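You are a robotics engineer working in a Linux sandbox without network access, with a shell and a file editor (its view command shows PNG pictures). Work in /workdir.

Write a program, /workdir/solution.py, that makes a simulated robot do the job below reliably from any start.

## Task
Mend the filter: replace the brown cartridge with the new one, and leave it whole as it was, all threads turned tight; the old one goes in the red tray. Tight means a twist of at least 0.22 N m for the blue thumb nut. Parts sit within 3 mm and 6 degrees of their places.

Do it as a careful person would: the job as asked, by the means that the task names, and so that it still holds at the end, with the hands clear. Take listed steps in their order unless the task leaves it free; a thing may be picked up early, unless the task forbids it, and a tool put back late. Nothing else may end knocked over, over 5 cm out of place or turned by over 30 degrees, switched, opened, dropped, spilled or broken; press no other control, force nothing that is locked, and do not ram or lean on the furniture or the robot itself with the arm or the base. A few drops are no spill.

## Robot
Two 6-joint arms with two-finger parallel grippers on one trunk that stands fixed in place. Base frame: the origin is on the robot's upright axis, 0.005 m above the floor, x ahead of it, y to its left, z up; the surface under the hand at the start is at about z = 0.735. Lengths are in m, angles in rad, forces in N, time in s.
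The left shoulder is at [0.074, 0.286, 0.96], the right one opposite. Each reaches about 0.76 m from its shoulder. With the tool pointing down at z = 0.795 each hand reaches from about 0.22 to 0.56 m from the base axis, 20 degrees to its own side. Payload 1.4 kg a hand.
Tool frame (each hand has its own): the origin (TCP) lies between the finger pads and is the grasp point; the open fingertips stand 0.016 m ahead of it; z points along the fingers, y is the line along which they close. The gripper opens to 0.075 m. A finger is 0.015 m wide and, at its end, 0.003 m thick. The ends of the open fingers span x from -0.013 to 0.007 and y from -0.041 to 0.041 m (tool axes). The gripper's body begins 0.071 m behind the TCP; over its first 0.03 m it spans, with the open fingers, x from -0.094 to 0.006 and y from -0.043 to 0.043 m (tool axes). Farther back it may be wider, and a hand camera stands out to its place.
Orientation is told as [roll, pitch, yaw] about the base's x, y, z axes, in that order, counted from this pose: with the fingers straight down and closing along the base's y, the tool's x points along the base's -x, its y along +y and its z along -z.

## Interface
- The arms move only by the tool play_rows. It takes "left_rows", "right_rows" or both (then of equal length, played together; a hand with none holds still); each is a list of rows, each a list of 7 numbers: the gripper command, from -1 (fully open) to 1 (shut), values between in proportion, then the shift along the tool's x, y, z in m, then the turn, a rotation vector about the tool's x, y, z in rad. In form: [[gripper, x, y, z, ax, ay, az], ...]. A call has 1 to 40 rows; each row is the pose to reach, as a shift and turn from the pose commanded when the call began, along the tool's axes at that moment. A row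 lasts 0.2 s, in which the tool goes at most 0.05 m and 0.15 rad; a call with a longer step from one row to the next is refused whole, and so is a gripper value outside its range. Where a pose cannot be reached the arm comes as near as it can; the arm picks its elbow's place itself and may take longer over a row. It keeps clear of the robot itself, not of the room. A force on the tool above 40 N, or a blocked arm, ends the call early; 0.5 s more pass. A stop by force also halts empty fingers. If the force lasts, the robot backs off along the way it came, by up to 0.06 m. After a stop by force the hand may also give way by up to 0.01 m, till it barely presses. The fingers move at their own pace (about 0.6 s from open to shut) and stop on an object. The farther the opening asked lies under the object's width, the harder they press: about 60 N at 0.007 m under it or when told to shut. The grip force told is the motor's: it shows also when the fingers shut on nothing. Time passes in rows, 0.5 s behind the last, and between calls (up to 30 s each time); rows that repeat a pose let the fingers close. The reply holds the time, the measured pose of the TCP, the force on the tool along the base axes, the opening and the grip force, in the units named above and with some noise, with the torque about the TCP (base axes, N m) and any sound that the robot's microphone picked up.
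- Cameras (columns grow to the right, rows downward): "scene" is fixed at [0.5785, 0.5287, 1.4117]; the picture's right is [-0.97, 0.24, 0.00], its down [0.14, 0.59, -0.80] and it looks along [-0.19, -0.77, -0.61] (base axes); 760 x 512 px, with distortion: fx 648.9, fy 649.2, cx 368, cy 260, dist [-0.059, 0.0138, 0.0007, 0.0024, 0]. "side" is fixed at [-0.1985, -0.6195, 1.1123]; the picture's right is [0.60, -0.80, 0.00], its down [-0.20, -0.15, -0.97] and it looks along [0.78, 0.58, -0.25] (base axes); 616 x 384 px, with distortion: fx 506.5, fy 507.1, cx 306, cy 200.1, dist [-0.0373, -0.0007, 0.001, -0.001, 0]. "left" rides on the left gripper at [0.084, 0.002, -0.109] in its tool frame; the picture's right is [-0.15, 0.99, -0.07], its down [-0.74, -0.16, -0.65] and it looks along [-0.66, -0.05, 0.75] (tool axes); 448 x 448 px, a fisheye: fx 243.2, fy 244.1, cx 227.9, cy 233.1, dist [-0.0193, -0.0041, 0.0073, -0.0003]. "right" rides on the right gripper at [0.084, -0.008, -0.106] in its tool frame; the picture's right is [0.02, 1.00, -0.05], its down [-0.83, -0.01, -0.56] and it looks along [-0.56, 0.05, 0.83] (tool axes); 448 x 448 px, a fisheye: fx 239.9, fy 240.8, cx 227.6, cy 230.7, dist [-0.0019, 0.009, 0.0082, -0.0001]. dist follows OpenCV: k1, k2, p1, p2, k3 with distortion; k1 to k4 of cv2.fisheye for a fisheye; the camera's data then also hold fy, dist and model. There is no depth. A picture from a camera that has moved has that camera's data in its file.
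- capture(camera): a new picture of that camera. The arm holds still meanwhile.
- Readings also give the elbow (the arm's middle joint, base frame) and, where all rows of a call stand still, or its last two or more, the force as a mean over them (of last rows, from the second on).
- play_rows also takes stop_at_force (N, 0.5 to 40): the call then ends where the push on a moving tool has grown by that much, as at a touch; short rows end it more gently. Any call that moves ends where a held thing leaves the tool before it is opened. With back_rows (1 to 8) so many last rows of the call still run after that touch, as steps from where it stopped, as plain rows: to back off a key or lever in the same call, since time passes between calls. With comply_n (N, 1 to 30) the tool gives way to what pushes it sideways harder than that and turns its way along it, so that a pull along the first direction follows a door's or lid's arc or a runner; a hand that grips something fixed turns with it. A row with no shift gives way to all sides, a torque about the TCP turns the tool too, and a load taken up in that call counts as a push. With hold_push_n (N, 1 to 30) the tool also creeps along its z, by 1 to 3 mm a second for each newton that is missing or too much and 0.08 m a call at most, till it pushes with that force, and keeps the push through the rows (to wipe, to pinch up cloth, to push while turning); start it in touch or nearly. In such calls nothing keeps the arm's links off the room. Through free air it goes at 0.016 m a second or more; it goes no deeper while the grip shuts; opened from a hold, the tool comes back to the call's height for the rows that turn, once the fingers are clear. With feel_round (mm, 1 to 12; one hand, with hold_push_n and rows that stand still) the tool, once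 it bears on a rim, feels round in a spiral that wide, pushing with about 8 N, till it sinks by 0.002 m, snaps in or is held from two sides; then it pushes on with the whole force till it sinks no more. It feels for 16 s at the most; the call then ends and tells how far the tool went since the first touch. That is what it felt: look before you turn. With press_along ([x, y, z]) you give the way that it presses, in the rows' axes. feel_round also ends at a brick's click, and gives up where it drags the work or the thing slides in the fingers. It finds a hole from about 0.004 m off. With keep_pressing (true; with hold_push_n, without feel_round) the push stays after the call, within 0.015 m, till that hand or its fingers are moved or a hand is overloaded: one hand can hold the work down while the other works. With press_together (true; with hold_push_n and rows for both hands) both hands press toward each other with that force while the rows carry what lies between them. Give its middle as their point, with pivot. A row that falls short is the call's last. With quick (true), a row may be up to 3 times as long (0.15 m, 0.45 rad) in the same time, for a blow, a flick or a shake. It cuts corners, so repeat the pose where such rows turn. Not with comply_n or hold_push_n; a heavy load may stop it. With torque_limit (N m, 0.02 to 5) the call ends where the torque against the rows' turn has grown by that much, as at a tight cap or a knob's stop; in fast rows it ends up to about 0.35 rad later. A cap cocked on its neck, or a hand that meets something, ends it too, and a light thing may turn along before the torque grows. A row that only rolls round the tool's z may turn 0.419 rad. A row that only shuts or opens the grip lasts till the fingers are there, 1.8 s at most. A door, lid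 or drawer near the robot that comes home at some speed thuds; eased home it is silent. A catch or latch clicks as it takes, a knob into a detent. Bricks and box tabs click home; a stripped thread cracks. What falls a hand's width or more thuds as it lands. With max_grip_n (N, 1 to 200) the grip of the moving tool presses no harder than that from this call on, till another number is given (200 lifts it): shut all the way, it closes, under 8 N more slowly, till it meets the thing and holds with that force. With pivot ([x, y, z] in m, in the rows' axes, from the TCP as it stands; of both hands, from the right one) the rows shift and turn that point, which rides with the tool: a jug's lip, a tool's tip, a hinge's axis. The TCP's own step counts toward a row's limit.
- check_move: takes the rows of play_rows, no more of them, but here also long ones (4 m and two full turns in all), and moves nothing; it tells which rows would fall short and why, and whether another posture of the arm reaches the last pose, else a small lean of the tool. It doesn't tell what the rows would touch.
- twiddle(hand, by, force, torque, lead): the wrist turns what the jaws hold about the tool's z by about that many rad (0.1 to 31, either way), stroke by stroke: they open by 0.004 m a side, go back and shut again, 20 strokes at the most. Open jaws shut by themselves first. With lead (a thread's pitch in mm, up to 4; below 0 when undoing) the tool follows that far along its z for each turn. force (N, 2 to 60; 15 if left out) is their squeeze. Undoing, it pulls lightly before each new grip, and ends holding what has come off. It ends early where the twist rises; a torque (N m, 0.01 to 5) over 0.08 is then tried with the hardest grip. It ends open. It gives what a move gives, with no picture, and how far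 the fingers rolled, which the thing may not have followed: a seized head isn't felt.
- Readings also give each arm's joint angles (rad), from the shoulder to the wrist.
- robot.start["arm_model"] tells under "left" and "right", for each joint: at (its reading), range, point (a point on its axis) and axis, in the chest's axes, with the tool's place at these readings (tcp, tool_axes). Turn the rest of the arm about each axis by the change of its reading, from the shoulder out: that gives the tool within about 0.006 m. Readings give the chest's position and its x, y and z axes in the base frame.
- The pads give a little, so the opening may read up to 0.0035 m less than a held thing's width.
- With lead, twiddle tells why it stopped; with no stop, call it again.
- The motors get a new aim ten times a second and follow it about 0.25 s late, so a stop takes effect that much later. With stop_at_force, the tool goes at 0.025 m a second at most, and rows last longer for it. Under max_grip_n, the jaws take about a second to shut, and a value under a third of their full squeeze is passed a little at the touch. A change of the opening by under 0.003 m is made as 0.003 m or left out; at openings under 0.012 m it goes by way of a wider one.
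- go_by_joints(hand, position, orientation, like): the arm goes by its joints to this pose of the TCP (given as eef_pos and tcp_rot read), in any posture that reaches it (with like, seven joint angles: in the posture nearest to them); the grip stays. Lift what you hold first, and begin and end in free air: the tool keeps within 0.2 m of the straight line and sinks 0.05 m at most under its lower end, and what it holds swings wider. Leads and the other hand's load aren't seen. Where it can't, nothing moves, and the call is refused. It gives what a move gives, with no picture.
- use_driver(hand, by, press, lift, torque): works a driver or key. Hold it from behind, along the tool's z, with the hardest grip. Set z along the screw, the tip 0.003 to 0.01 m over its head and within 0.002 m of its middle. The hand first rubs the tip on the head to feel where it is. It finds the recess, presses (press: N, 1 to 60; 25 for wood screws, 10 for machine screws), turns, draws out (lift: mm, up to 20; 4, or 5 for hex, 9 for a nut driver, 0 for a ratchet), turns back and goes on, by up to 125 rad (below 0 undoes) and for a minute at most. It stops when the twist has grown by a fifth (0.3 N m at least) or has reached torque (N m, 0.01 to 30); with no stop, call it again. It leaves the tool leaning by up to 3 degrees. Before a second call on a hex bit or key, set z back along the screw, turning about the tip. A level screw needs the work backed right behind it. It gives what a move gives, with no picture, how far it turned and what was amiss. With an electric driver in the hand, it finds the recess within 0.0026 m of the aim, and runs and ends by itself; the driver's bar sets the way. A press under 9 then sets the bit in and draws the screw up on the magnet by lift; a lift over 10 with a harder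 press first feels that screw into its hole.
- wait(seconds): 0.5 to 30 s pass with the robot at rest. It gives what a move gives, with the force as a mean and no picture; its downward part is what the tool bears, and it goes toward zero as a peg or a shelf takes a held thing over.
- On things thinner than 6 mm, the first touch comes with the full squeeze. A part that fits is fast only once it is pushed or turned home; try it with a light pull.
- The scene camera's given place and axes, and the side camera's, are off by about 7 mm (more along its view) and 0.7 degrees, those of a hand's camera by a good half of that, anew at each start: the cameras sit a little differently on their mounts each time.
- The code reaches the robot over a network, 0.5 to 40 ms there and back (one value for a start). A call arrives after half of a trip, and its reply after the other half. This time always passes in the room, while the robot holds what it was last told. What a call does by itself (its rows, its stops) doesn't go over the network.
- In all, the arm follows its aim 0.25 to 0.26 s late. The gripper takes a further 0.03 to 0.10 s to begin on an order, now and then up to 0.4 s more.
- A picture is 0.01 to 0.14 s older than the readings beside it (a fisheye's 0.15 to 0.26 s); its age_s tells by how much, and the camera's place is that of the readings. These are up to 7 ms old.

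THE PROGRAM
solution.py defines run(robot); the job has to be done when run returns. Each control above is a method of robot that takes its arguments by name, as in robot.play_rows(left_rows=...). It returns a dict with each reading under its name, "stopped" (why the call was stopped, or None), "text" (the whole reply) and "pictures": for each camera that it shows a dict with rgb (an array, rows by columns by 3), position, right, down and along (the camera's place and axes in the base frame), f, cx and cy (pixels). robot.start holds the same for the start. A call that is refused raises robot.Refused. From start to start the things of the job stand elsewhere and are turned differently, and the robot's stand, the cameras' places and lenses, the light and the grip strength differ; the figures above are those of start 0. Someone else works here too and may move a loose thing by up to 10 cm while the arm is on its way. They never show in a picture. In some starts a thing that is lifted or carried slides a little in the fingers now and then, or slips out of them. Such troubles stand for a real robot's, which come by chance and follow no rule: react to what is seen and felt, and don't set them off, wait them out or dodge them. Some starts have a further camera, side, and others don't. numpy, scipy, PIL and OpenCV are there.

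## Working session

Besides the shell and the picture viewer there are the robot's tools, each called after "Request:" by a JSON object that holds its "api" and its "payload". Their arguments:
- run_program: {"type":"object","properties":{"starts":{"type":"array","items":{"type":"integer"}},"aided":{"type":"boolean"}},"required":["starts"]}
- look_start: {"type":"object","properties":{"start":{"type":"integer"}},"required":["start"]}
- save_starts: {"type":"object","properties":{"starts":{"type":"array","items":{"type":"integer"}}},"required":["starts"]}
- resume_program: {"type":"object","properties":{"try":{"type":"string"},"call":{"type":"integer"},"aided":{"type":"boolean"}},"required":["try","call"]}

Start 0 reads:
time_s: 0.0
left_eef_pos: [0.2688, 0.0511, 1.0153]
left_tcp_rot: [0.0, -0.007, -0.003]
left_force: [-0.2, -0.4, -0.2]
left_moment: [-0.02, -0.03, -0.01]
left_gripper_width: 0.075
left_finger_force: 0.1
left_joint angles: [0.78, 0.33, 0.0, 1.297, 1.51, 1.576, 0.777]
left_elbow: [0.1351, 0.2262, 1.2099]
right_eef_pos: [0.2788, -0.1801, 1.0143]
right_tcp_rot: [0.009, 0.005, 0.011]
right_force: [0.7, 0.1, 0.0]
right_moment: [0.03, -0.03, -0.01]
right_gripper_width: 0.075
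right_finger_force: 0.1
right_joint angles: [0.424, 0.072, 0.0, 1.616, 1.456, 1.56, 0.414]
right_elbow: [0.0959, -0.284, 1.2229]
chest position: [-0.0001, 0.0, 0.9599]
chest axes: [[1.0, -0.0003, 0.0], [0.0003, 1.0, 0.0], [0.0, 0.0, 1.0]]
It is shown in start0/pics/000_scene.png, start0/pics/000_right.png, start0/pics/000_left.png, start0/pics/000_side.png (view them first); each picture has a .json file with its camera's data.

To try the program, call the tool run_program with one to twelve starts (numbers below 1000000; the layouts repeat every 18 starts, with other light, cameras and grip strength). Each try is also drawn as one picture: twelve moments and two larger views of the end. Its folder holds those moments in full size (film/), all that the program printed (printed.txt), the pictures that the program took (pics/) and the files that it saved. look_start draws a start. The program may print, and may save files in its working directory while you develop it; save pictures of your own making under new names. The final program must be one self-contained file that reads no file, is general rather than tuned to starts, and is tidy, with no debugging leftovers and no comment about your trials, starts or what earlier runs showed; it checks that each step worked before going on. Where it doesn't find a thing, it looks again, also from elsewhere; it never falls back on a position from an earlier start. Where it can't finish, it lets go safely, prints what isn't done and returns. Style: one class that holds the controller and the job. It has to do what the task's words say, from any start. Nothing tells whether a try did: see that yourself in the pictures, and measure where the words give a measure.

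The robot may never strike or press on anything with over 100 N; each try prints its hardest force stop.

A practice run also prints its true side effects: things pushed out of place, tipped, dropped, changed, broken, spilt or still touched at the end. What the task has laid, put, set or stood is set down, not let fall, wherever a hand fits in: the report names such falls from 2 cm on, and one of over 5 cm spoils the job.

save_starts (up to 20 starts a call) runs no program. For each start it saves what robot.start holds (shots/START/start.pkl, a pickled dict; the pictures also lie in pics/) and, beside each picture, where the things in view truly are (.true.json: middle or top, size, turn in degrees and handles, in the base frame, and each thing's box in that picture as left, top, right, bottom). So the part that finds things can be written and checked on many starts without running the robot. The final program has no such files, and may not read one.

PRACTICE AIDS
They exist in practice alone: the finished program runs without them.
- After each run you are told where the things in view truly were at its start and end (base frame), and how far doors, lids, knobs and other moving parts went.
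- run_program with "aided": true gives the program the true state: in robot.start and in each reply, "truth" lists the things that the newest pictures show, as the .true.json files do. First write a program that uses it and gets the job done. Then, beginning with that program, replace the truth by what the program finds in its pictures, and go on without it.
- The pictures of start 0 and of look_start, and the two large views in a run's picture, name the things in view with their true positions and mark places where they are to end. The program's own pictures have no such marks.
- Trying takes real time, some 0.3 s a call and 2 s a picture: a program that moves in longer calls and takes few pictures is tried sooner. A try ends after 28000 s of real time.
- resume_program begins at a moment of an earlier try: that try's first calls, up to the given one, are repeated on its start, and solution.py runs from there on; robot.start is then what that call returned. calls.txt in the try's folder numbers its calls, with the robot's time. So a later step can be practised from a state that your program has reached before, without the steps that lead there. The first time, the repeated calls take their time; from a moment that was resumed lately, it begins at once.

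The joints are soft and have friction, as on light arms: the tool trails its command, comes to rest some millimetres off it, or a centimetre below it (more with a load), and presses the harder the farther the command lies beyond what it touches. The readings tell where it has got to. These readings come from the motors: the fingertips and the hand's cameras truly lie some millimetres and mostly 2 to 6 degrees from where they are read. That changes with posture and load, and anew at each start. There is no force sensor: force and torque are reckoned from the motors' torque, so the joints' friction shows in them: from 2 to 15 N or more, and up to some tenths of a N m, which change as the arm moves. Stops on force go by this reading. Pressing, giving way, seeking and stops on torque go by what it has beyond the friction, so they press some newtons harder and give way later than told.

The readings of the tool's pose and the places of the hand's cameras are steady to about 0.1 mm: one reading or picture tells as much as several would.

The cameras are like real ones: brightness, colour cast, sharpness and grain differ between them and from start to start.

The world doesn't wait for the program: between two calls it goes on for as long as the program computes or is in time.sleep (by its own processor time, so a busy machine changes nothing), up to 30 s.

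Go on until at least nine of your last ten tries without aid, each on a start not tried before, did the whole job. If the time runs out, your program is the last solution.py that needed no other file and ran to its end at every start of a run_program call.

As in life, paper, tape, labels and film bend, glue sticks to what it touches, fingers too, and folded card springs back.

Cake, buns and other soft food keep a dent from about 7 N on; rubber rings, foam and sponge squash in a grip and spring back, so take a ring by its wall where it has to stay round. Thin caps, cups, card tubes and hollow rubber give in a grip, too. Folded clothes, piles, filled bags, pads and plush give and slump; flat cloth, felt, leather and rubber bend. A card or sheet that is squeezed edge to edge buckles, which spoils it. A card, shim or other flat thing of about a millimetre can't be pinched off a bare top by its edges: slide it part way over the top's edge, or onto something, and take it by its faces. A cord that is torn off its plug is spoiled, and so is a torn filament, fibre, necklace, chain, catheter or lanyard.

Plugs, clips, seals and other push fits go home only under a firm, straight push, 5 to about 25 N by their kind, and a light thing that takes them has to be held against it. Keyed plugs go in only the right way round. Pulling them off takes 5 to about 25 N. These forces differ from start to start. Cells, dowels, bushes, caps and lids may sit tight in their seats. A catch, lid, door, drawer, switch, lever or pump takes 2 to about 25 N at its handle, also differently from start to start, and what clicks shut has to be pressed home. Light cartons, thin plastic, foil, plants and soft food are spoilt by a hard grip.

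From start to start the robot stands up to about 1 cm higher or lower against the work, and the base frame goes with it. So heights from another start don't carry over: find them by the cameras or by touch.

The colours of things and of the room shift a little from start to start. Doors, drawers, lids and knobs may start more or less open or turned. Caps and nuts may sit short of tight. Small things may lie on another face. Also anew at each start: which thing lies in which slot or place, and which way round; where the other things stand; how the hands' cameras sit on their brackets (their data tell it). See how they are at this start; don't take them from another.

```bash
cd /workdir && ls -laR . | head -50 && for f in start0/pics/*.json; do echo $f; cat $f; echo; done; nproc; free -g; python3 -c "import cv2, scipy, numpy; print(cv2.__version__, scipy.__version__, numpy.__version__)"; pip list 2>/dev/null
```

```text
.:
total 16
drwxr-xr-x  4 agent agent 4096 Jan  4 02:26 .
drwxr-xr-x 22 root  root  4096 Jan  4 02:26 ..
drwxr-xr-x  2 agent agent 4096 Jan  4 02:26 pics
drwxr-xr-x  3 agent agent 4096 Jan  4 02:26 start0

./pics:
total 8
drwxr-xr-x 2 agent agent 4096 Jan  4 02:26 .
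drwxr-xr-x 4 agent agent 4096 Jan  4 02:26 ..

./start0:
total 12
drwxr-xr-x 3 agent agent 4096 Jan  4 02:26 .
drwxr-xr-x 4 agent agent 4096 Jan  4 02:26 ..
drwxr-xr-x 2 agent agent 4096 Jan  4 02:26 pics

./start0/pics:
total 1476
drwxr-xr-x 2 agent agent   4096 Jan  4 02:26 .
drwxr-xr-x 3 agent agent   4096 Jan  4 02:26 ..
-rw-r--r-- 1 agent agent    277 Jan  1  1970 000_left.json
-rw-r--r-- 1 agent agent 312345 Jan  1  1970 000_left.png
-rw-r--r-- 1 agent agent    274 Jan  1  1970 000_right.json
-rw-r--r-- 1 agent agent 276398 Jan  1  1970 000_right.png
-rw-r--r-- 1 agent agent    274 Jan  1  1970 000_scene.json
-rw-r--r-- 1 agent agent 574925 Jan  1  1970 000_scene.png
-rw-r--r-- 1 agent agent    278 Jan  1  1970 000_side.json
-rw-r--r-- 1 agent agent 312334 Jan  1  1970 000_side.png
start0/pics/000_left.json
{"position": [0.1842, 0.0535, 1.1245], "right": [0.1551, 0.9854, 0.0701], "down": [0.7336, -0.1624, 0.6599], "along": [0.6616, -0.0509, -0.7481], "f": 243.2, "cx": 227.9, "cy": 233.1, "fy": 244.1, "dist": [-0.0193, -0.0041, 0.0073, -0.0003], "model": "fisheye", "age_s": 0.185}
start0/pics/000_right.json
{"position": [0.1958, -0.1889, 1.1205], "right": [-0.03, 0.9976, 0.0624], "down": [0.8329, -0.0096, 0.5533], "along": [0.5526, 0.0686, -0.8306], "f": 239.9, "cx": 227.6, "cy": 230.7, "fy": 240.8, "dist": [-0.0019, 0.009, 0.0082, -0.0001], "model": "fisheye", "age_s": 0.219}
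start0/pics/000_scene.json
{"position": [0.5785, 0.5287, 1.4117], "right": [-0.9718, 0.2358, 0.0], "down": [0.1429, 0.5889, -0.7955], "along": [-0.1876, -0.7731, -0.606], "f": 648.9, "cx": 368.0, "cy": 260.0, "fy": 649.2, "dist": [-0.059, 0.0138, 0.0007, 0.0024, 0], "model": "radial", "age_s": 0.082}
start0/pics/000_side.json
{"position": [-0.1985, -0.6195, 1.1123], "right": [0.5982, -0.8014, 0.0], "down": [-0.1966, -0.1468, -0.9694], "along": [0.7769, 0.5799, -0.2454], "f": 506.5, "cx": 306.0, "cy": 200.1, "fy": 507.1, "dist": [-0.0373, -0.0007, 0.001, -0.001, 0], "model": "radial", "age_s": 0.108}
2
               total        used        free      shared  buff/cache   available
Mem:               3           0           3           0           0           3
Swap:              0           0           0
4.12.0 1.16.1 2.3.5
```

View /workdir/start0/pics/000_scene.png

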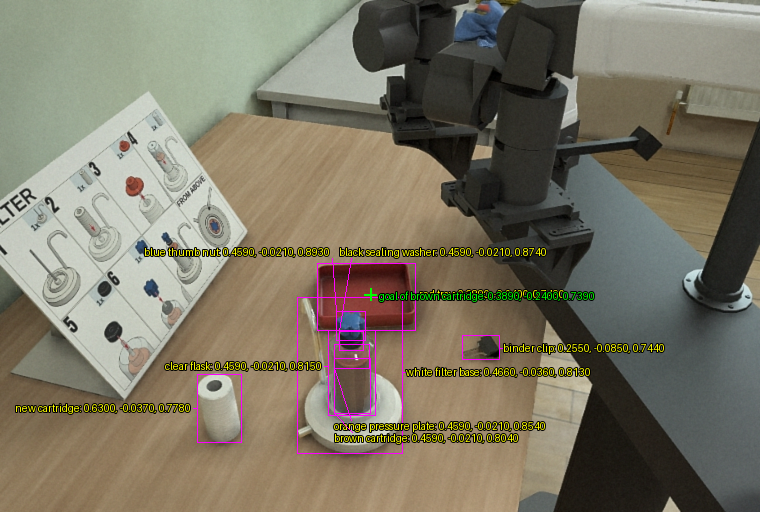

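View /workdir/start0/pics/000_right.png

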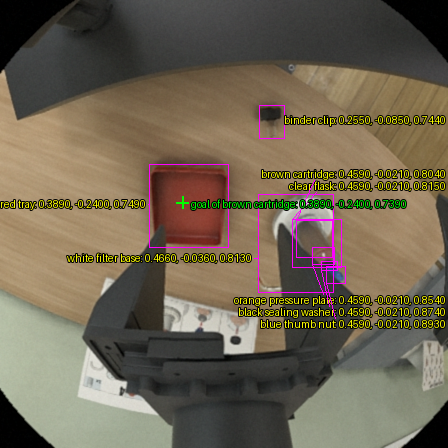

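View /workdir/start0/pics/000_left.png

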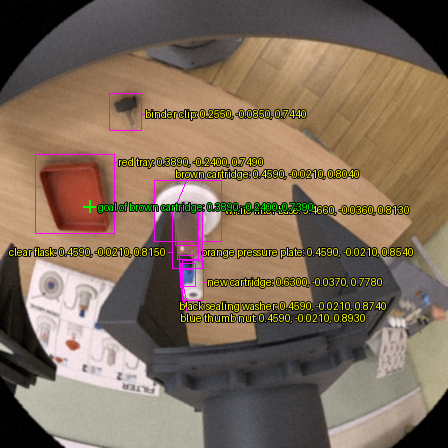

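View /workdir/start0/pics/000_side.png

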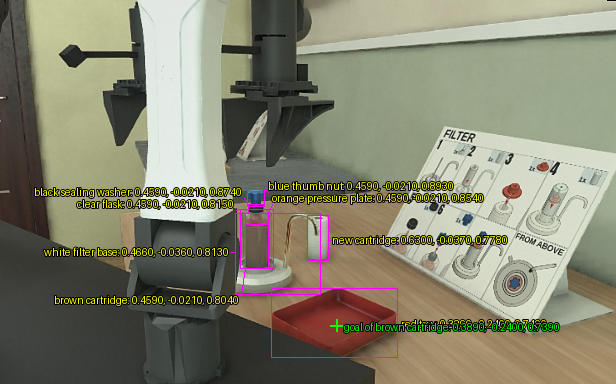

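Request:
{"api": "save_starts", "payload": {"starts": [0,1,2,3,4,5,6,7,8,9,10,11,12,13,14,15,16,17]}}

```text
shots/0: start.pkl, pics/000_scene.true.json, pics/000_right.true.json, pics/000_left.true.json, pics/000_side.true.json
shots/1: start.pkl, pics/000_scene.true.json, pics/000_right.true.json, pics/000_left.true.json, pics/000_side.true.json
shots/2: start.pkl, pics/000_scene.true.json, pics/000_right.true.json, pics/000_left.true.json, pics/000_side.true.json
shots/3: start.pkl, pics/000_scene.true.json, pics/000_right.true.json, pics/000_left.true.json, pics/000_side.true.json
shots/4: start.pkl, pics/000_scene.true.json, pics/000_right.true.json, pics/000_left.true.json, pics/000_side.true.json
shots/5: start.pkl, pics/000_scene.true.json, pics/000_right.true.json, pics/000_left.true.json, pics/000_side.true.json
shots/6: start.pkl, pics/000_scene.true.json, pics/000_right.true.json, pics/000_left.true.json, pics/000_side.true.json
shots/7: start.pkl, pics/000_scene.true.json, pics/000_right.true.json, pics/000_left.true.json, pics/000_side.true.json
shots/8: start.pkl, pics/000_scene.true.json, pics/000_right.true.json, pics/000_left.true.json, pics/000_side.true.json
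shots/9: start.pkl, pics/000_scene.true.json, pics/000_right.true.json, pics/000_left.true.json, pics/000_side.true.json
shots/10: start.pkl, pics/000_scene.true.json, pics/000_right.true.json, pics/000_left.true.json, pics/000_side.true.json
shots/11: start.pkl, pics/000_scene.true.json, pics/000_right.true.json, pics/000_left.true.json, pics/000_side.true.json
shots/12: start.pkl, pics/000_scene.true.json, pics/000_right.true.json, pics/000_left.true.json, pics/000_side.true.json
shots/13: start.pkl, pics/000_scene.true.json, pics/000_right.true.json, pics/000_left.true.json, pics/000_side.true.json
shots/14: start.pkl, pics/000_scene.true.json, pics/000_right.true.json, pics/000_left.true.json, pics/000_side.true.json
shots/15: start.pkl, pics/000_scene.true.json, pics/000_right.true.json, pics/000_left.true.json, pics/000_side.true.json
shots/16: start.pkl, pics/000_scene.true.json, pics/000_right.true.json, pics/000_left.true.json, pics/000_side.true.json
shots/17: start.pkl, pics/000_scene.true.json, pics/000_right.true.json, pics/000_left.true.json, pics/000_side.true.json
```

```bash
cd /workdir && python3 -c "
import pickle,json,numpy as np,cv2
ims=[]
for s in range(18):
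    d=pickle.load(open(f'shots/{s}/start.pkl','rb'))
    ims.append(cv2.resize(d['pictures']['scene']['rgb'],(640,432)))
    print(s,d['left_eef_pos'],d['right_eef_pos'],{c:(p['rgb'].shape,np.round(p['position'],2).tolist()) for c,p in d['pictures'].items()})
for k in range(2):
    m=np.vstack([np.hstack(ims[k*9+i*3:k*9+i*3+3]) for i in range(3)])
    cv2.imwrite(f'pics/m{k}.png',m[:,:,::-1])
"
```

```text
0 [0.2688, 0.0511, 1.0153] [0.2788, -0.1801, 1.0143] {'scene': ((512, 760, 3), [0.58, 0.53, 1.41]), 'right': ((448, 448, 3), [0.2, -0.19, 1.12]), 'left': ((448, 448, 3), [0.18, 0.05, 1.12]), 'side': ((384, 616, 3), [-0.2, -0.62, 1.11])}
1 [0.2602, 0.2958, 1.0166] [0.3958, -0.2974, 0.8844] {'scene': ((512, 760, 3), [0.23, 0.78, 1.44]), 'right': ((448, 448, 3), [0.31, -0.3, 0.99]), 'left': ((448, 448, 3), [0.18, 0.31, 1.12]), 'side': ((384, 616, 3), [0.39, -0.83, 1.2])}
2 [0.3074, 0.4323, 1.0099] [0.3967, -0.3035, 0.8846] {'scene': ((512, 760, 3), [0.19, -0.7, 1.86]), 'right': ((448, 448, 3), [0.31, -0.31, 0.99]), 'left': ((448, 448, 3), [0.23, 0.43, 1.12]), 'side': ((384, 616, 3), [0.21, 1.4, 1.12])}
3 [0.2768, 0.2803, 1.0121] [0.398, -0.2972, 0.8845] {'scene': ((512, 760, 3), [0.17, 1.03, 1.75]), 'right': ((448, 448, 3), [0.31, -0.31, 0.99]), 'left': ((448, 448, 3), [0.2, 0.29, 1.12]), 'side': ((384, 616, 3), [0.22, 0.97, 1.08])}
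4 [0.3081, 0.2485, 1.0186] [0.3975, -0.3037, 0.8841] {'scene': ((512, 760, 3), [-0.1, 0.67, 1.38]), 'right': ((448, 448, 3), [0.31, -0.32, 0.99]), 'left': ((448, 448, 3), [0.22, 0.25, 1.13]), 'side': ((384, 616, 3), [-0.59, 1.23, 1.55])}
5 [0.2859, 0.2711, 1.0157] [0.3986, -0.3028, 0.8847] {'scene': ((512, 760, 3), [0.27, -0.38, 1.66]), 'right': ((448, 448, 3), [0.32, -0.31, 0.99]), 'left': ((448, 448, 3), [0.21, 0.28, 1.12]), 'side': ((384, 616, 3), [0.02, 1.15, 1.45])}
6 [0.2833, 0.177, 1.0111] [0.2661, -0.0518, 1.0122] {'scene': ((512, 760, 3), [0.34, 0.75, 1.67]), 'right': ((448, 448, 3), [0.18, -0.06, 1.12]), 'left': ((448, 448, 3), [0.2, 0.18, 1.12]), 'side': ((384, 616, 3), [0.02, 1.29, 1.42])}
7 [0.2503, 0.3037, 1.0087] [0.3979, -0.303, 0.8847] {'scene': ((512, 760, 3), [-0.16, 0.61, 1.41]), 'right': ((448, 448, 3), [0.31, -0.31, 0.99]), 'left': ((448, 448, 3), [0.17, 0.31, 1.12]), 'side': ((384, 616, 3), [-0.15, 1.21, 1.18])}
8 [0.2964, 0.3709, 1.0247] [0.3992, -0.302, 0.884] {'scene': ((512, 760, 3), [-0.14, -0.39, 1.56]), 'right': ((448, 448, 3), [0.31, -0.3, 0.99]), 'left': ((448, 448, 3), [0.21, 0.38, 1.13]), 'side': ((384, 616, 3), [-0.69, -0.49, 1.29])}
9 [0.3156, 0.2361, 1.0215] [0.2556, -0.0971, 1.0214] {'scene': ((512, 760, 3), [0.41, 0.76, 1.47]), 'right': ((448, 448, 3), [0.17, -0.11, 1.13]), 'left': ((448, 448, 3), [0.23, 0.25, 1.13]), 'side': ((384, 616, 3), [0.29, -0.87, 1.12])}
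10 [0.3129, 0.2403, 1.0152] [0.3966, -0.2969, 0.8844] {'scene': ((512, 760, 3), [0.04, 0.73, 1.35]), 'right': ((448, 448, 3), [0.31, -0.3, 0.99]), 'left': ((448, 448, 3), [0.23, 0.25, 1.12]), 'side': ((384, 616, 3), [0.7, -1.06, 1.3])}
11 [0.3065, 0.2472, 1.0246] [0.3938, -0.2972, 0.8845] {'scene': ((512, 760, 3), [0.17, 0.85, 1.49]), 'right': ((448, 448, 3), [0.31, -0.3, 0.99]), 'left': ((448, 448, 3), [0.23, 0.26, 1.13]), 'side': ((384, 616, 3), [-0.44, 0.99, 1.24])}
12 [0.1589, 0.5364, 1.0148] [0.3971, -0.302, 0.8842] {'scene': ((512, 760, 3), [-0.13, 0.65, 1.99]), 'right': ((448, 448, 3), [0.31, -0.3, 0.99]), 'left': ((448, 448, 3), [0.08, 0.55, 1.12]), 'side': ((384, 616, 3), [0.67, -0.77, 1.22])}
13 [0.3068, 0.246, 1.0101] [0.2721, -0.0272, 1.0114] {'scene': ((512, 760, 3), [0.28, -0.5, 1.53]), 'right': ((448, 448, 3), [0.19, -0.03, 1.12]), 'left': ((448, 448, 3), [0.22, 0.25, 1.12]), 'side': ((384, 616, 3), [-0.51, 1.33, 1.28])}
14 [0.2687, 0.052, 1.0124] [0.3056, -0.2487, 1.0114] {'scene': ((512, 760, 3), [0.47, 0.7, 1.74]), 'right': ((448, 448, 3), [0.23, -0.26, 1.12]), 'left': ((448, 448, 3), [0.18, 0.06, 1.12]), 'side': ((384, 616, 3), [-0.56, -0.95, 1.27])}
15 [0.3165, 0.2371, 1.0132] [0.2669, -0.0546, 1.0142] {'scene': ((512, 760, 3), [0.23, 0.71, 1.44]), 'right': ((448, 448, 3), [0.18, -0.07, 1.12]), 'left': ((448, 448, 3), [0.23, 0.25, 1.12]), 'side': ((384, 616, 3), [0.05, -1.4, 1.45])}
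16 [0.2126, 0.5096, 1.0233] [0.3969, -0.3015, 0.8847] {'scene': ((512, 760, 3), [0.44, -0.47, 1.72]), 'right': ((448, 448, 3), [0.32, -0.3, 0.99]), 'left': ((448, 448, 3), [0.12, 0.52, 1.13]), 'side': ((384, 616, 3), [0.21, -1.56, 1.25])}
17 [0.1603, 0.5431, 1.0123] [0.3983, -0.3022, 0.8851] {'scene': ((512, 760, 3), [0.38, -0.61, 1.44]), 'right': ((448, 448, 3), [0.32, -0.31, 0.99]), 'left': ((448, 448, 3), [0.08, 0.56, 1.12]), 'side': ((384, 616, 3), [1.01, -0.52, 1.21])}
```

View /workdir/pics/m0.png

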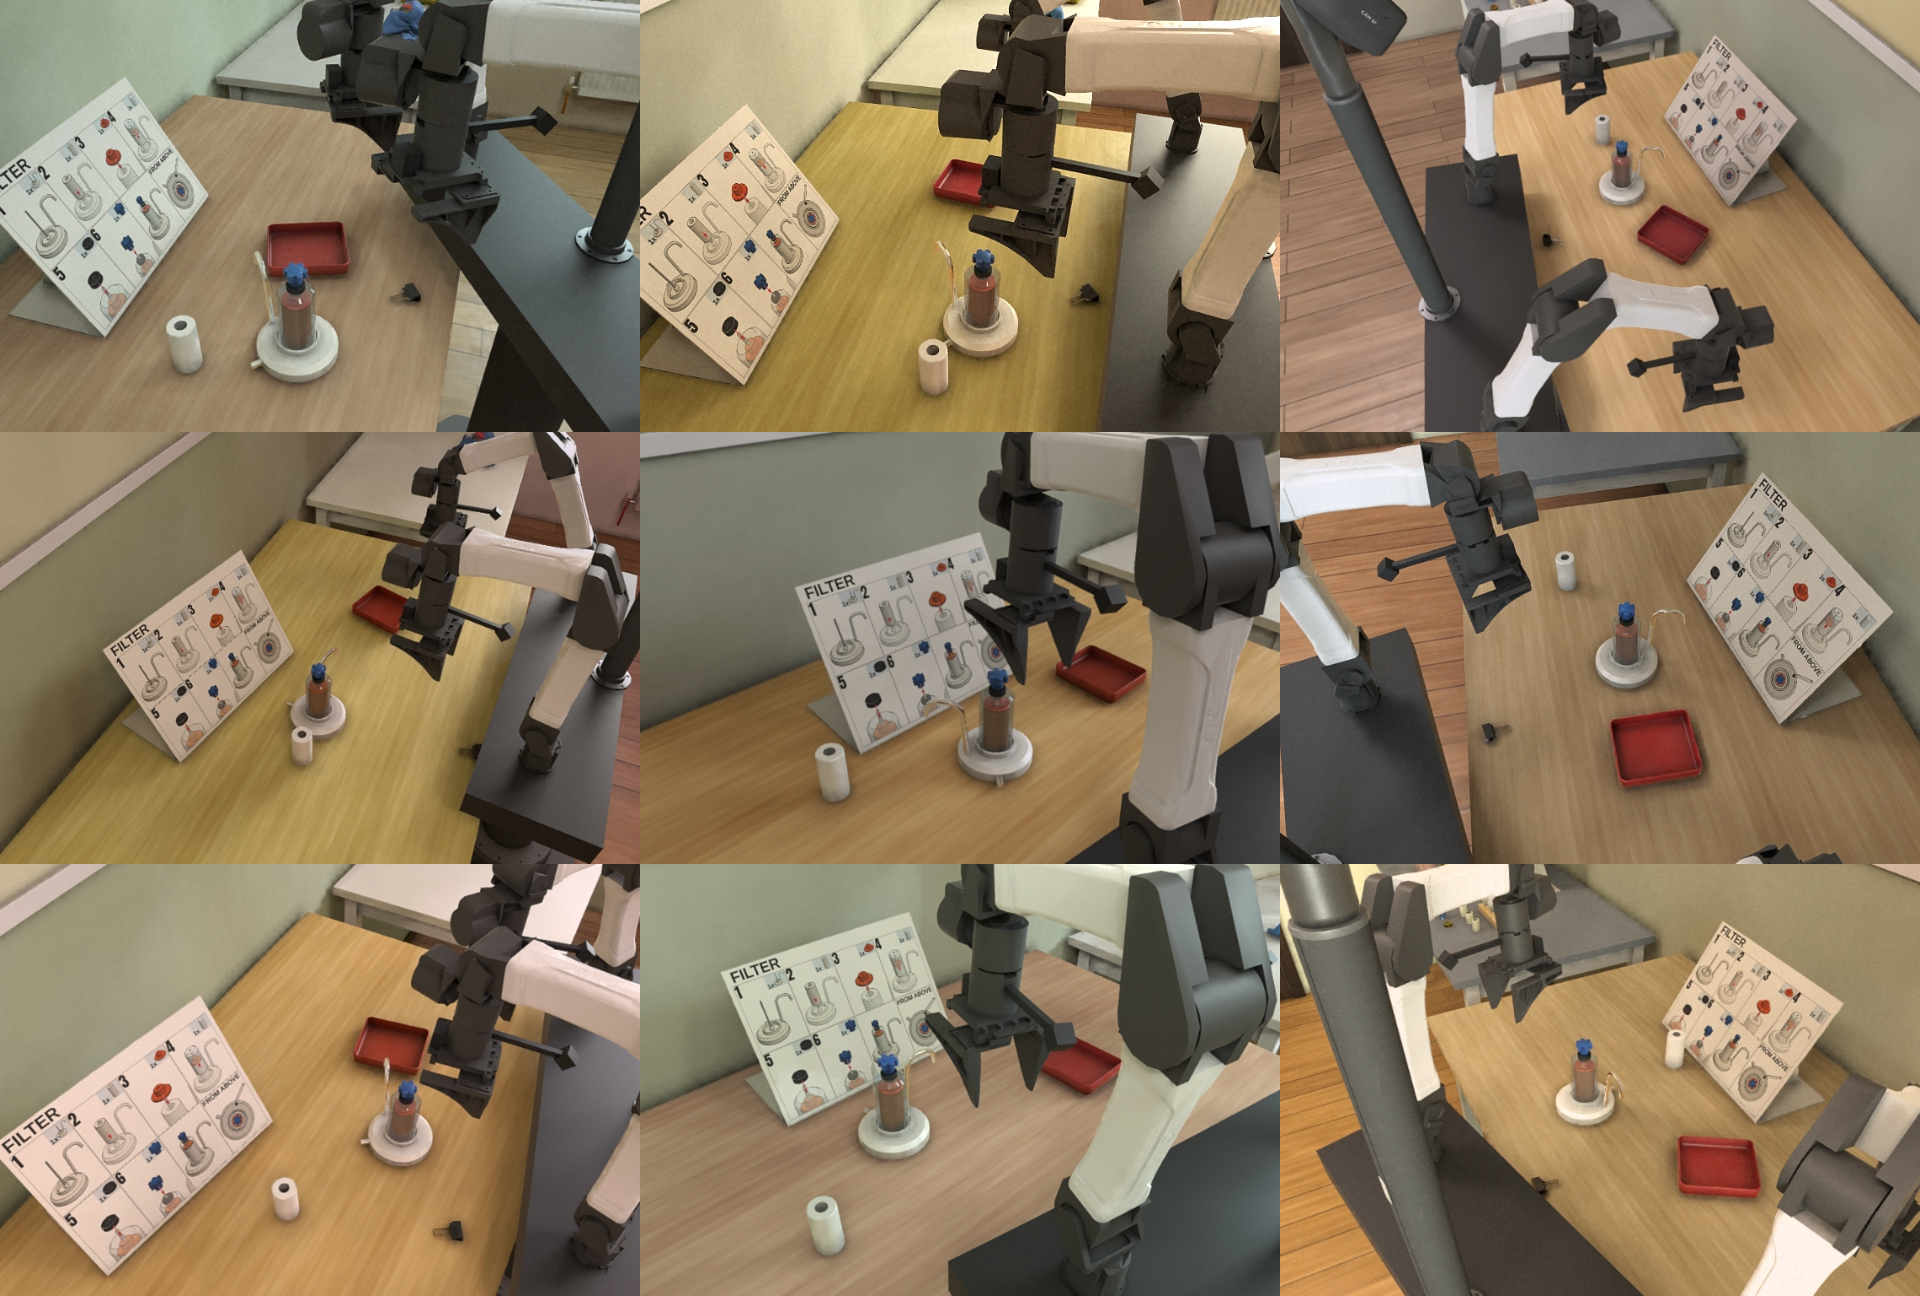

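View /workdir/pics/m1.png

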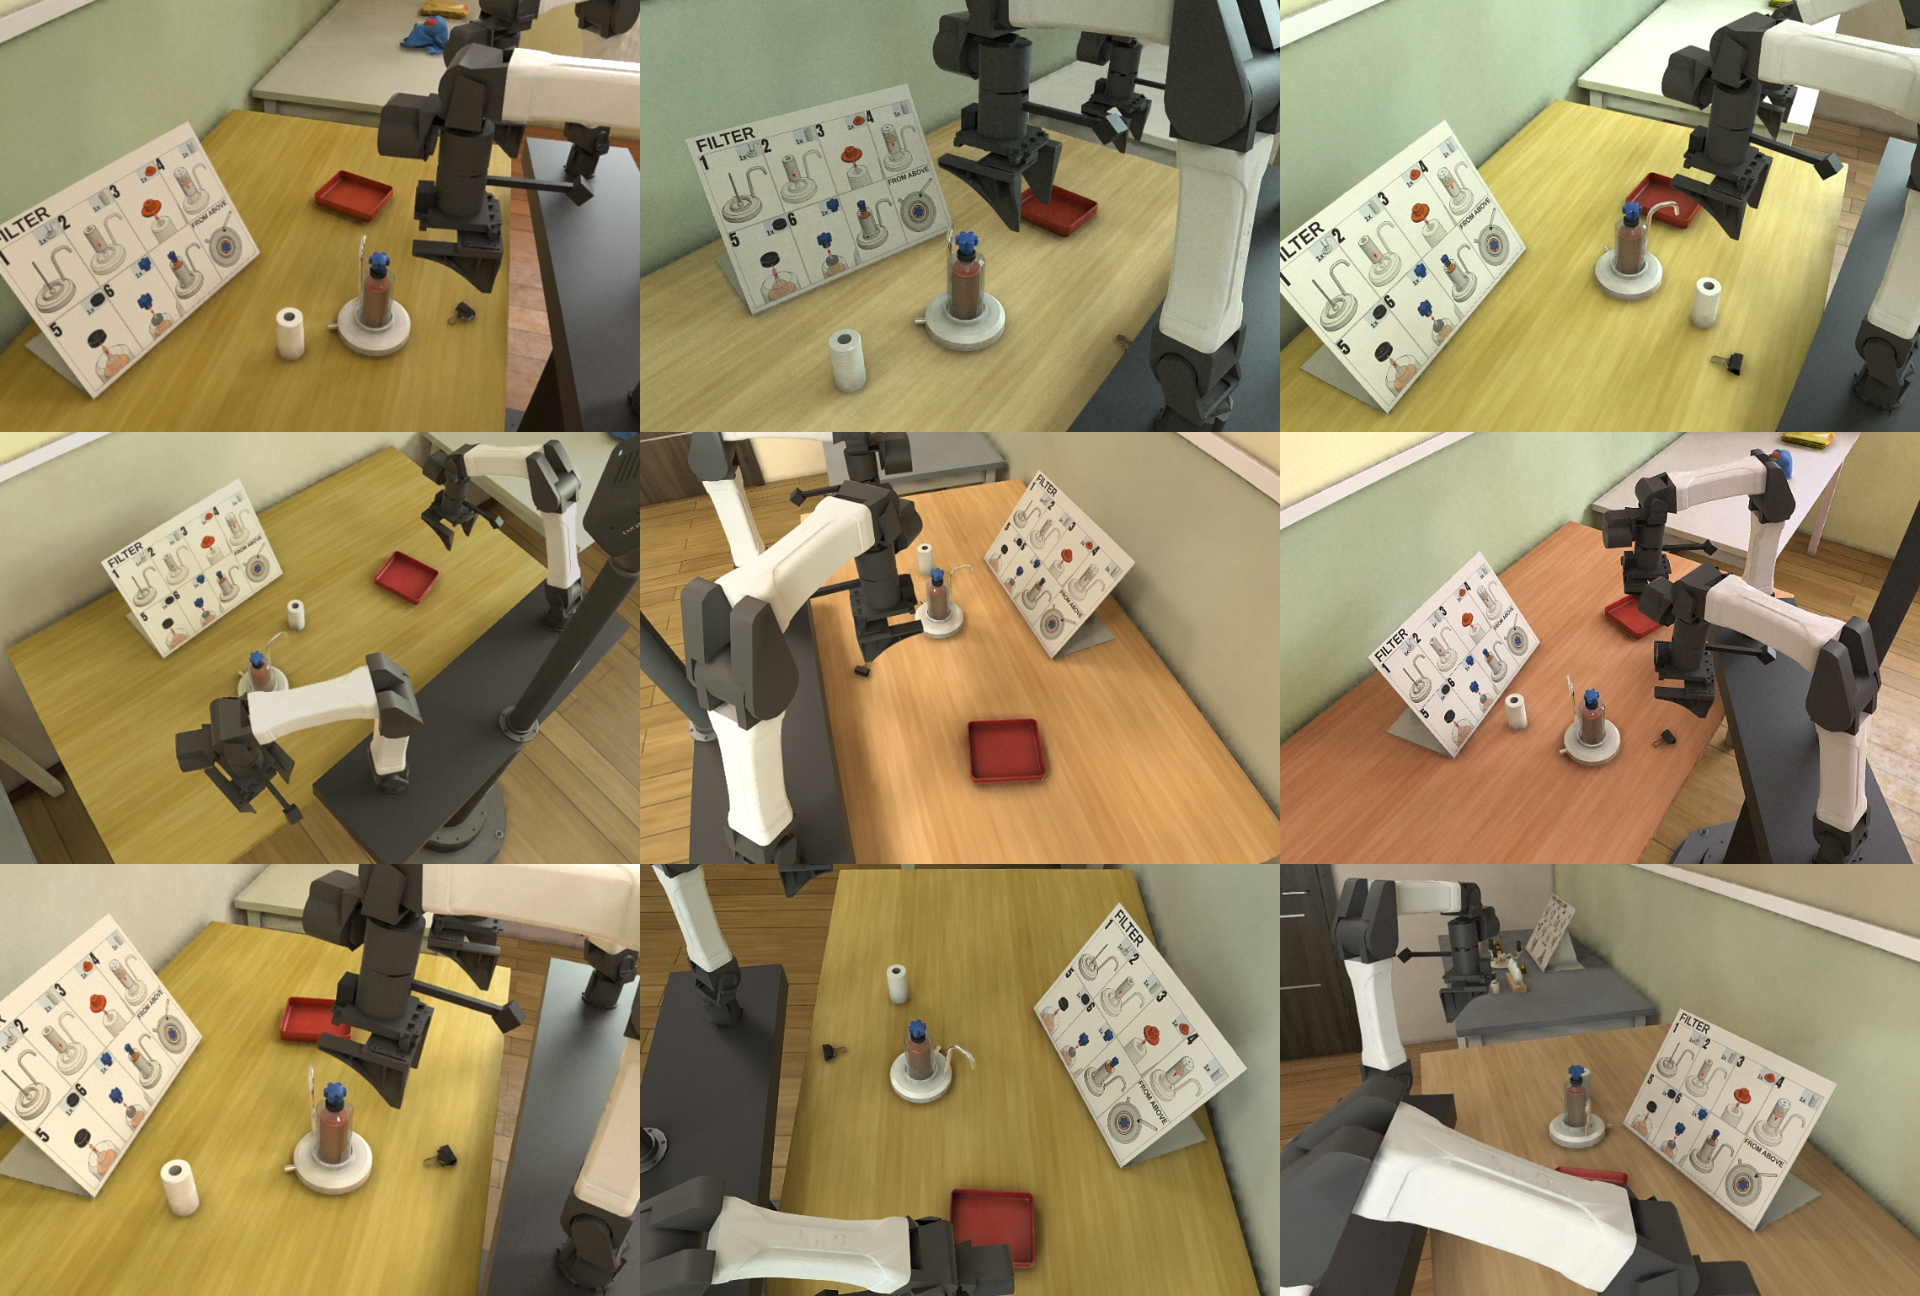

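```bash
cd /workdir && python3 -c "
import json,glob
for s in range(18):
    T={}
    for f in glob.glob(f'shots/{s}/pics/*.true.json'):
        for t in json.load(open(f))['things']: T[t['name']]=t
    print('---',s)
    for n in ['white filter base','blue thumb nut','new cartridge','red tray']:
        t=T[n]; print(' ',n[:9],t['centre'],t['size'],t['yaw'],t['foot_top_z'])
    print('  ',[(n[:6],T[n]['size'],T[n]['foot_top_z'][0]) for n in ['orange pressure plate','clear flask','black sealing washer'] if n in T])
    print('  ',[(n,t.get('centre')) for n,t in T.items() if n not in ['white filter base','blue thumb nut','new cartridge','red tray','orange pressure plate','clear flask','black sealing washer','brown cartridge','scrap']])
"
```

```text
--- 0
  white fil [0.466, -0.036, 0.813] [0.15, 0.153, 0.155] -116.0 [0.735, 0.89]
  blue thum [0.459, -0.021, 0.893] [0.034, 0.03, 0.026] -18.0 [0.88, 0.906]
  new cartr [0.63, -0.037, 0.778] [0.043, 0.041, 0.085] 57.0 [0.735, 0.82]
  red tray [0.389, -0.24, 0.749] [0.13, 0.15, 0.028] 79.0 [0.735, 0.763]
   [('orange', [0.043, 0.041, 0.016], 0.846), ('clear ', [0.057, 0.056, 0.108], 0.761), ('black ', [0.028, 0.027, 0.01], 0.869)]
   [('binder clip', [0.255, -0.085, 0.744])]
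--- 1
  white fil [0.384, 0.216, 0.815] [0.15, 0.153, 0.155] -77.0 [0.738, 0.893]
  blue thum [0.369, 0.224, 0.895] [0.034, 0.03, 0.026] 134.0 [0.882, 0.908]
  new cartr [0.407, 0.353, 0.78] [0.043, 0.041, 0.085] -118.0 [0.738, 0.823]
  red tray [0.502, -0.17, 0.752] [0.13, 0.15, 0.028] -93.0 [0.738, 0.766]
   [('orange', [0.043, 0.041, 0.016], 0.849), ('clear ', [0.057, 0.056, 0.108], 0.764), ('black ', [0.028, 0.027, 0.01], 0.872)]
   [('binder clip', [0.21, 0.104, 0.746])]
--- 2
  white fil [0.452, 0.362, 0.808] [0.15, 0.153, 0.155] -47.0 [0.73, 0.885]
  blue thum [0.435, 0.362, 0.887] [0.034, 0.03, 0.026] -47.0 [0.874, 0.9]
  new cartr [0.424, 0.575, 0.773] [0.043, 0.041, 0.085] -60.0 [0.73, 0.815]
  red tray [0.525, 0.159, 0.744] [0.13, 0.15, 0.028] 41.0 [0.73, 0.758]
   [('orange', [0.043, 0.041, 0.016], 0.841), ('clear ', [0.057, 0.056, 0.108], 0.756), ('black ', [0.028, 0.027, 0.01], 0.864)]
   [('binder clip', [0.216, 0.202, 0.746])]
--- 3
  white fil [0.529, 0.294, 0.811] [0.15, 0.153, 0.155] -131.0 [0.733, 0.888]
  blue thum [0.526, 0.311, 0.89] [0.034, 0.03, 0.026] -131.0 [0.877, 0.903]
  new cartr [0.508, 0.426, 0.776] [0.043, 0.041, 0.085] -22.0 [0.733, 0.818]
  red tray [0.525, -0.111, 0.747] [0.13, 0.15, 0.028] -104.0 [0.733, 0.761]
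   [('orange', [0.043, 0.041, 0.016], 0.844), ('clear ', [0.057, 0.056, 0.108], 0.759), ('black ', [0.028, 0.027, 0.01], 0.867)]
   [('binder clip', [0.181, 0.247, 0.742])]
--- 4
  white fil [0.461, 0.221, 0.817] [0.15, 0.153, 0.155] 16.0 [0.739, 0.894]
  blue thum [0.454, 0.206, 0.897] [0.034, 0.03, 0.026] 154.0 [0.884, 0.91]
  new cartr [0.535, 0.464, 0.782] [0.043, 0.041, 0.085] -100.0 [0.739, 0.824]
  red tray [0.514, -0.124, 0.753] [0.13, 0.15, 0.028] -83.0 [0.739, 0.767]
   [('orange', [0.043, 0.041, 0.016], 0.85), ('clear ', [0.057, 0.056, 0.108], 0.765), ('black ', [0.028, 0.027, 0.01], 0.873)]
   [('binder clip', [0.169, 0.195, 0.748]), ('leaflet', [0.71, 0.196, 0.872])]
--- 5
  white fil [0.571, 0.256, 0.815] [0.15, 0.153, 0.155] -57.0 [0.737, 0.892]
  blue thum [0.555, 0.258, 0.896] [0.034, 0.03, 0.026] -116.0 [0.883, 0.909]
  new cartr [0.526, 0.53, 0.78] [0.043, 0.041, 0.085] 145.0 [0.737, 0.822]
  red tray [0.518, 0.052, 0.751] [0.13, 0.15, 0.028] 75.0 [0.737, 0.765]
   [('orange', [0.043, 0.041, 0.016], 0.848), ('clear ', [0.057, 0.056, 0.108], 0.763), ('black ', [0.028, 0.027, 0.01], 0.871)]
   [('binder clip', [0.262, 0.211, 0.746])]
--- 6
  white fil [0.412, 0.098, 0.81] [0.15, 0.153, 0.155] -104.0 [0.732, 0.887]
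  blue thum [0.403, 0.112, 0.889] [0.034, 0.03, 0.026] -104.0 [0.876, 0.902]
  new cartr [0.563, 0.327, 0.775] [0.043, 0.041, 0.085] 98.0 [0.732, 0.817]
  red tray [0.48, -0.12, 0.746] [0.13, 0.15, 0.028] -90.0 [0.732, 0.76]
   [('orange', [0.043, 0.041, 0.016], 0.843), ('clear ', [0.057, 0.056, 0.108], 0.758), ('black ', [0.028, 0.027, 0.01], 0.866)]
   [('binder clip', [0.272, 0.281, 0.741])]
--- 7
  white fil [0.522, 0.332, 0.808] [0.15, 0.153, 0.155] -115.0 [0.73, 0.885]
  blue thum [0.515, 0.347, 0.887] [0.034, 0.03, 0.026] -115.0 [0.874, 0.9]
  new cartr [0.349, 0.531, 0.773] [0.043, 0.041, 0.085] 56.0 [0.73, 0.815]
  red tray [0.506, -0.071, 0.744] [0.13, 0.15, 0.028] -76.0 [0.73, 0.758]
   [('orange', [0.043, 0.041, 0.016], 0.841), ('clear ', [0.057, 0.056, 0.108], 0.756), ('black ', [0.028, 0.027, 0.01], 0.864)]
   [('binder clip', [0.163, 0.195, 0.739])]
--- 8
  white fil [0.436, 0.29, 0.823] [0.15, 0.153, 0.155] -137.0 [0.745, 0.9]
  blue thum [0.435, 0.307, 0.903] [0.034, 0.03, 0.026] -115.0 [0.89, 0.916]
  new cartr [0.696, 0.281, 0.788] [0.043, 0.041, 0.085] 141.0 [0.745, 0.83]
  red tray [0.502, -0.007, 0.759] [0.13, 0.15, 0.028] -137.0 [0.745, 0.773]
   [('orange', [0.043, 0.041, 0.016], 0.856), ('clear ', [0.057, 0.056, 0.108], 0.771), ('black ', [0.028, 0.027, 0.01], 0.879)]
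   [('binder clip', [0.233, 0.182, 0.754])]
--- 9
  white fil [0.464, 0.116, 0.819] [0.15, 0.153, 0.155] -117.0 [0.742, 0.897]
  blue thum [0.458, 0.131, 0.899] [0.034, 0.03, 0.026] -117.0 [0.886, 0.912]
  new cartr [0.589, 0.207, 0.784] [0.043, 0.041, 0.085] 155.0 [0.742, 0.827]
  red tray [0.554, -0.248, 0.756] [0.13, 0.15, 0.028] -110.0 [0.742, 0.77]
   [('orange', [0.043, 0.041, 0.016], 0.853), ('clear ', [0.057, 0.056, 0.108], 0.768), ('black ', [0.028, 0.027, 0.01], 0.876)]
   [('binder clip', [0.308, 0.078, 0.75])]
--- 10
  white fil [0.439, 0.211, 0.813] [0.15, 0.153, 0.155] -87.0 [0.736, 0.891]
  blue thum [0.426, 0.221, 0.895] [0.034, 0.03, 0.026] -144.0 [0.882, 0.908]
  new cartr [0.479, 0.42, 0.778] [0.043, 0.041, 0.085] 97.0 [0.736, 0.821]
  red tray [0.485, -0.154, 0.75] [0.13, 0.15, 0.028] -92.0 [0.736, 0.764]
   [('orange', [0.043, 0.041, 0.016], 0.847), ('clear ', [0.057, 0.056, 0.108], 0.762), ('black ', [0.028, 0.027, 0.01], 0.87)]
   [('binder clip', [0.194, 0.102, 0.744])]
--- 11
  white fil [0.509, 0.174, 0.823] [0.15, 0.153, 0.155] -157.0 [0.745, 0.9]
  blue thum [0.514, 0.19, 0.904] [0.034, 0.03, 0.026] 94.0 [0.891, 0.917]
  new cartr [0.348, 0.213, 0.788] [0.043, 0.041, 0.085] -118.0 [0.745, 0.83]
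  red tray [0.553, -0.051, 0.759] [0.13, 0.15, 0.028] -88.0 [0.745, 0.773]
   [('orange', [0.043, 0.041, 0.016], 0.856), ('clear ', [0.057, 0.056, 0.108], 0.771), ('black ', [0.028, 0.027, 0.01], 0.879)]
   [('binder clip', [0.275, 0.283, 0.754])]
--- 12
  white fil [0.468, 0.324, 0.814] [0.15, 0.153, 0.155] -120.0 [0.736, 0.891]
  blue thum [0.462, 0.34, 0.894] [0.034, 0.03, 0.026] 71.0 [0.881, 0.907]
  new cartr [0.562, 0.144, 0.779] [0.043, 0.041, 0.085] 72.0 [0.736, 0.821]
  red tray [0.466, -0.189, 0.75] [0.13, 0.15, 0.028] -77.0 [0.736, 0.764]
   [('orange', [0.043, 0.041, 0.016], 0.847), ('clear ', [0.057, 0.056, 0.108], 0.762), ('black ', [0.028, 0.027, 0.01], 0.87)]
   []
--- 13
  white fil [0.49, 0.226, 0.809] [0.15, 0.153, 0.155] -23.0 [0.731, 0.886]
  blue thum [0.475, 0.219, 0.888] [0.034, 0.03, 0.026] 124.0 [0.875, 0.901]
  new cartr [0.501, 0.426, 0.774] [0.043, 0.041, 0.085] 177.0 [0.731, 0.816]
  red tray [0.489, -0.186, 0.745] [0.13, 0.15, 0.028] -107.0 [0.731, 0.759]
   [('orange', [0.043, 0.041, 0.016], 0.842), ('clear ', [0.057, 0.056, 0.108], 0.757), ('black ', [0.028, 0.027, 0.01], 0.865)]
   [('binder clip', [0.258, 0.129, 0.74])]
--- 14
  white fil [0.476, -0.073, 0.81] [0.15, 0.153, 0.155] -108.0 [0.732, 0.887]
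  blue thum [0.467, -0.059, 0.889] [0.034, 0.03, 0.026] -108.0 [0.876, 0.902]
  new cartr [0.644, -0.12, 0.775] [0.043, 0.041, 0.085] 65.0 [0.732, 0.817]
  red tray [0.333, -0.501, 0.746] [0.13, 0.15, 0.028] -142.0 [0.732, 0.76]
   [('orange', [0.043, 0.041, 0.016], 0.843), ('clear ', [0.057, 0.056, 0.108], 0.758), ('black ', [0.028, 0.027, 0.01], 0.866)]
   [('binder clip', [0.304, -0.059, 0.741])]
--- 15
  white fil [0.438, 0.169, 0.812] [0.15, 0.153, 0.155] -94.0 [0.734, 0.889]
  blue thum [0.426, 0.18, 0.891] [0.034, 0.03, 0.026] -94.0 [0.878, 0.904]
  new cartr [0.606, 0.346, 0.777] [0.043, 0.041, 0.085] 91.0 [0.734, 0.819]
  red tray [0.596, -0.157, 0.748] [0.13, 0.15, 0.028] -74.0 [0.734, 0.762]
   [('orange', [0.043, 0.041, 0.016], 0.845), ('clear ', [0.057, 0.056, 0.108], 0.76), ('black ', [0.028, 0.027, 0.01], 0.868)]
   [('binder clip', [0.266, 0.108, 0.743])]
--- 16
  white fil [0.46, 0.177, 0.82] [0.15, 0.153, 0.155] -75.0 [0.743, 0.898]
  blue thum [0.445, 0.184, 0.901] [0.034, 0.03, 0.026] -49.0 [0.888, 0.914]
  new cartr [0.409, 0.416, 0.785] [0.043, 0.041, 0.085] -160.0 [0.743, 0.828]
  red tray [0.546, -0.155, 0.757] [0.13, 0.15, 0.028] -99.0 [0.743, 0.771]
   [('orange', [0.043, 0.041, 0.016], 0.854), ('clear ', [0.057, 0.056, 0.108], 0.769), ('black ', [0.028, 0.027, 0.01], 0.877)]
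   [('binder clip', [0.264, 0.268, 0.751])]
--- 17
  white fil [0.433, 0.431, 0.811] [0.15, 0.153, 0.155] -129.0 [0.734, 0.889]
  blue thum [0.43, 0.447, 0.891] [0.034, 0.03, 0.026] 2.0 [0.878, 0.904]
  new cartr [0.45, 0.591, 0.776] [0.043, 0.041, 0.085] 88.0 [0.734, 0.819]Traceback (most recent call last):
  File "<string>", line 9, in <module>
    t=T[n]; print(' ',n[:9],t['centre'],t['size'],t['yaw'],t['foot_top_z'])
      ~^^^
KeyError: 'red tray'
```

```bash
cd /workdir && python3 -c "
import pickle,json,numpy as np,cv2
def L(s,c): return pickle.load(open(f'shots/{s}/start.pkl','rb'))['pictures'][c]['rgb'][:,:,::-1]
a=cv2.resize(L(10,'scene')[90:440,40:460],None,fx=4,fy=4,interpolation=cv2.INTER_CUBIC)
cv2.imwrite('pics/a.png',a)
ims=[L(s,'left') for s in range(12)]
cv2.imwrite('pics/b.png',np.vstack([np.hstack(ims[i*4:i*4+4]) for i in range(3)]))
"
```

```text
(no output)
```

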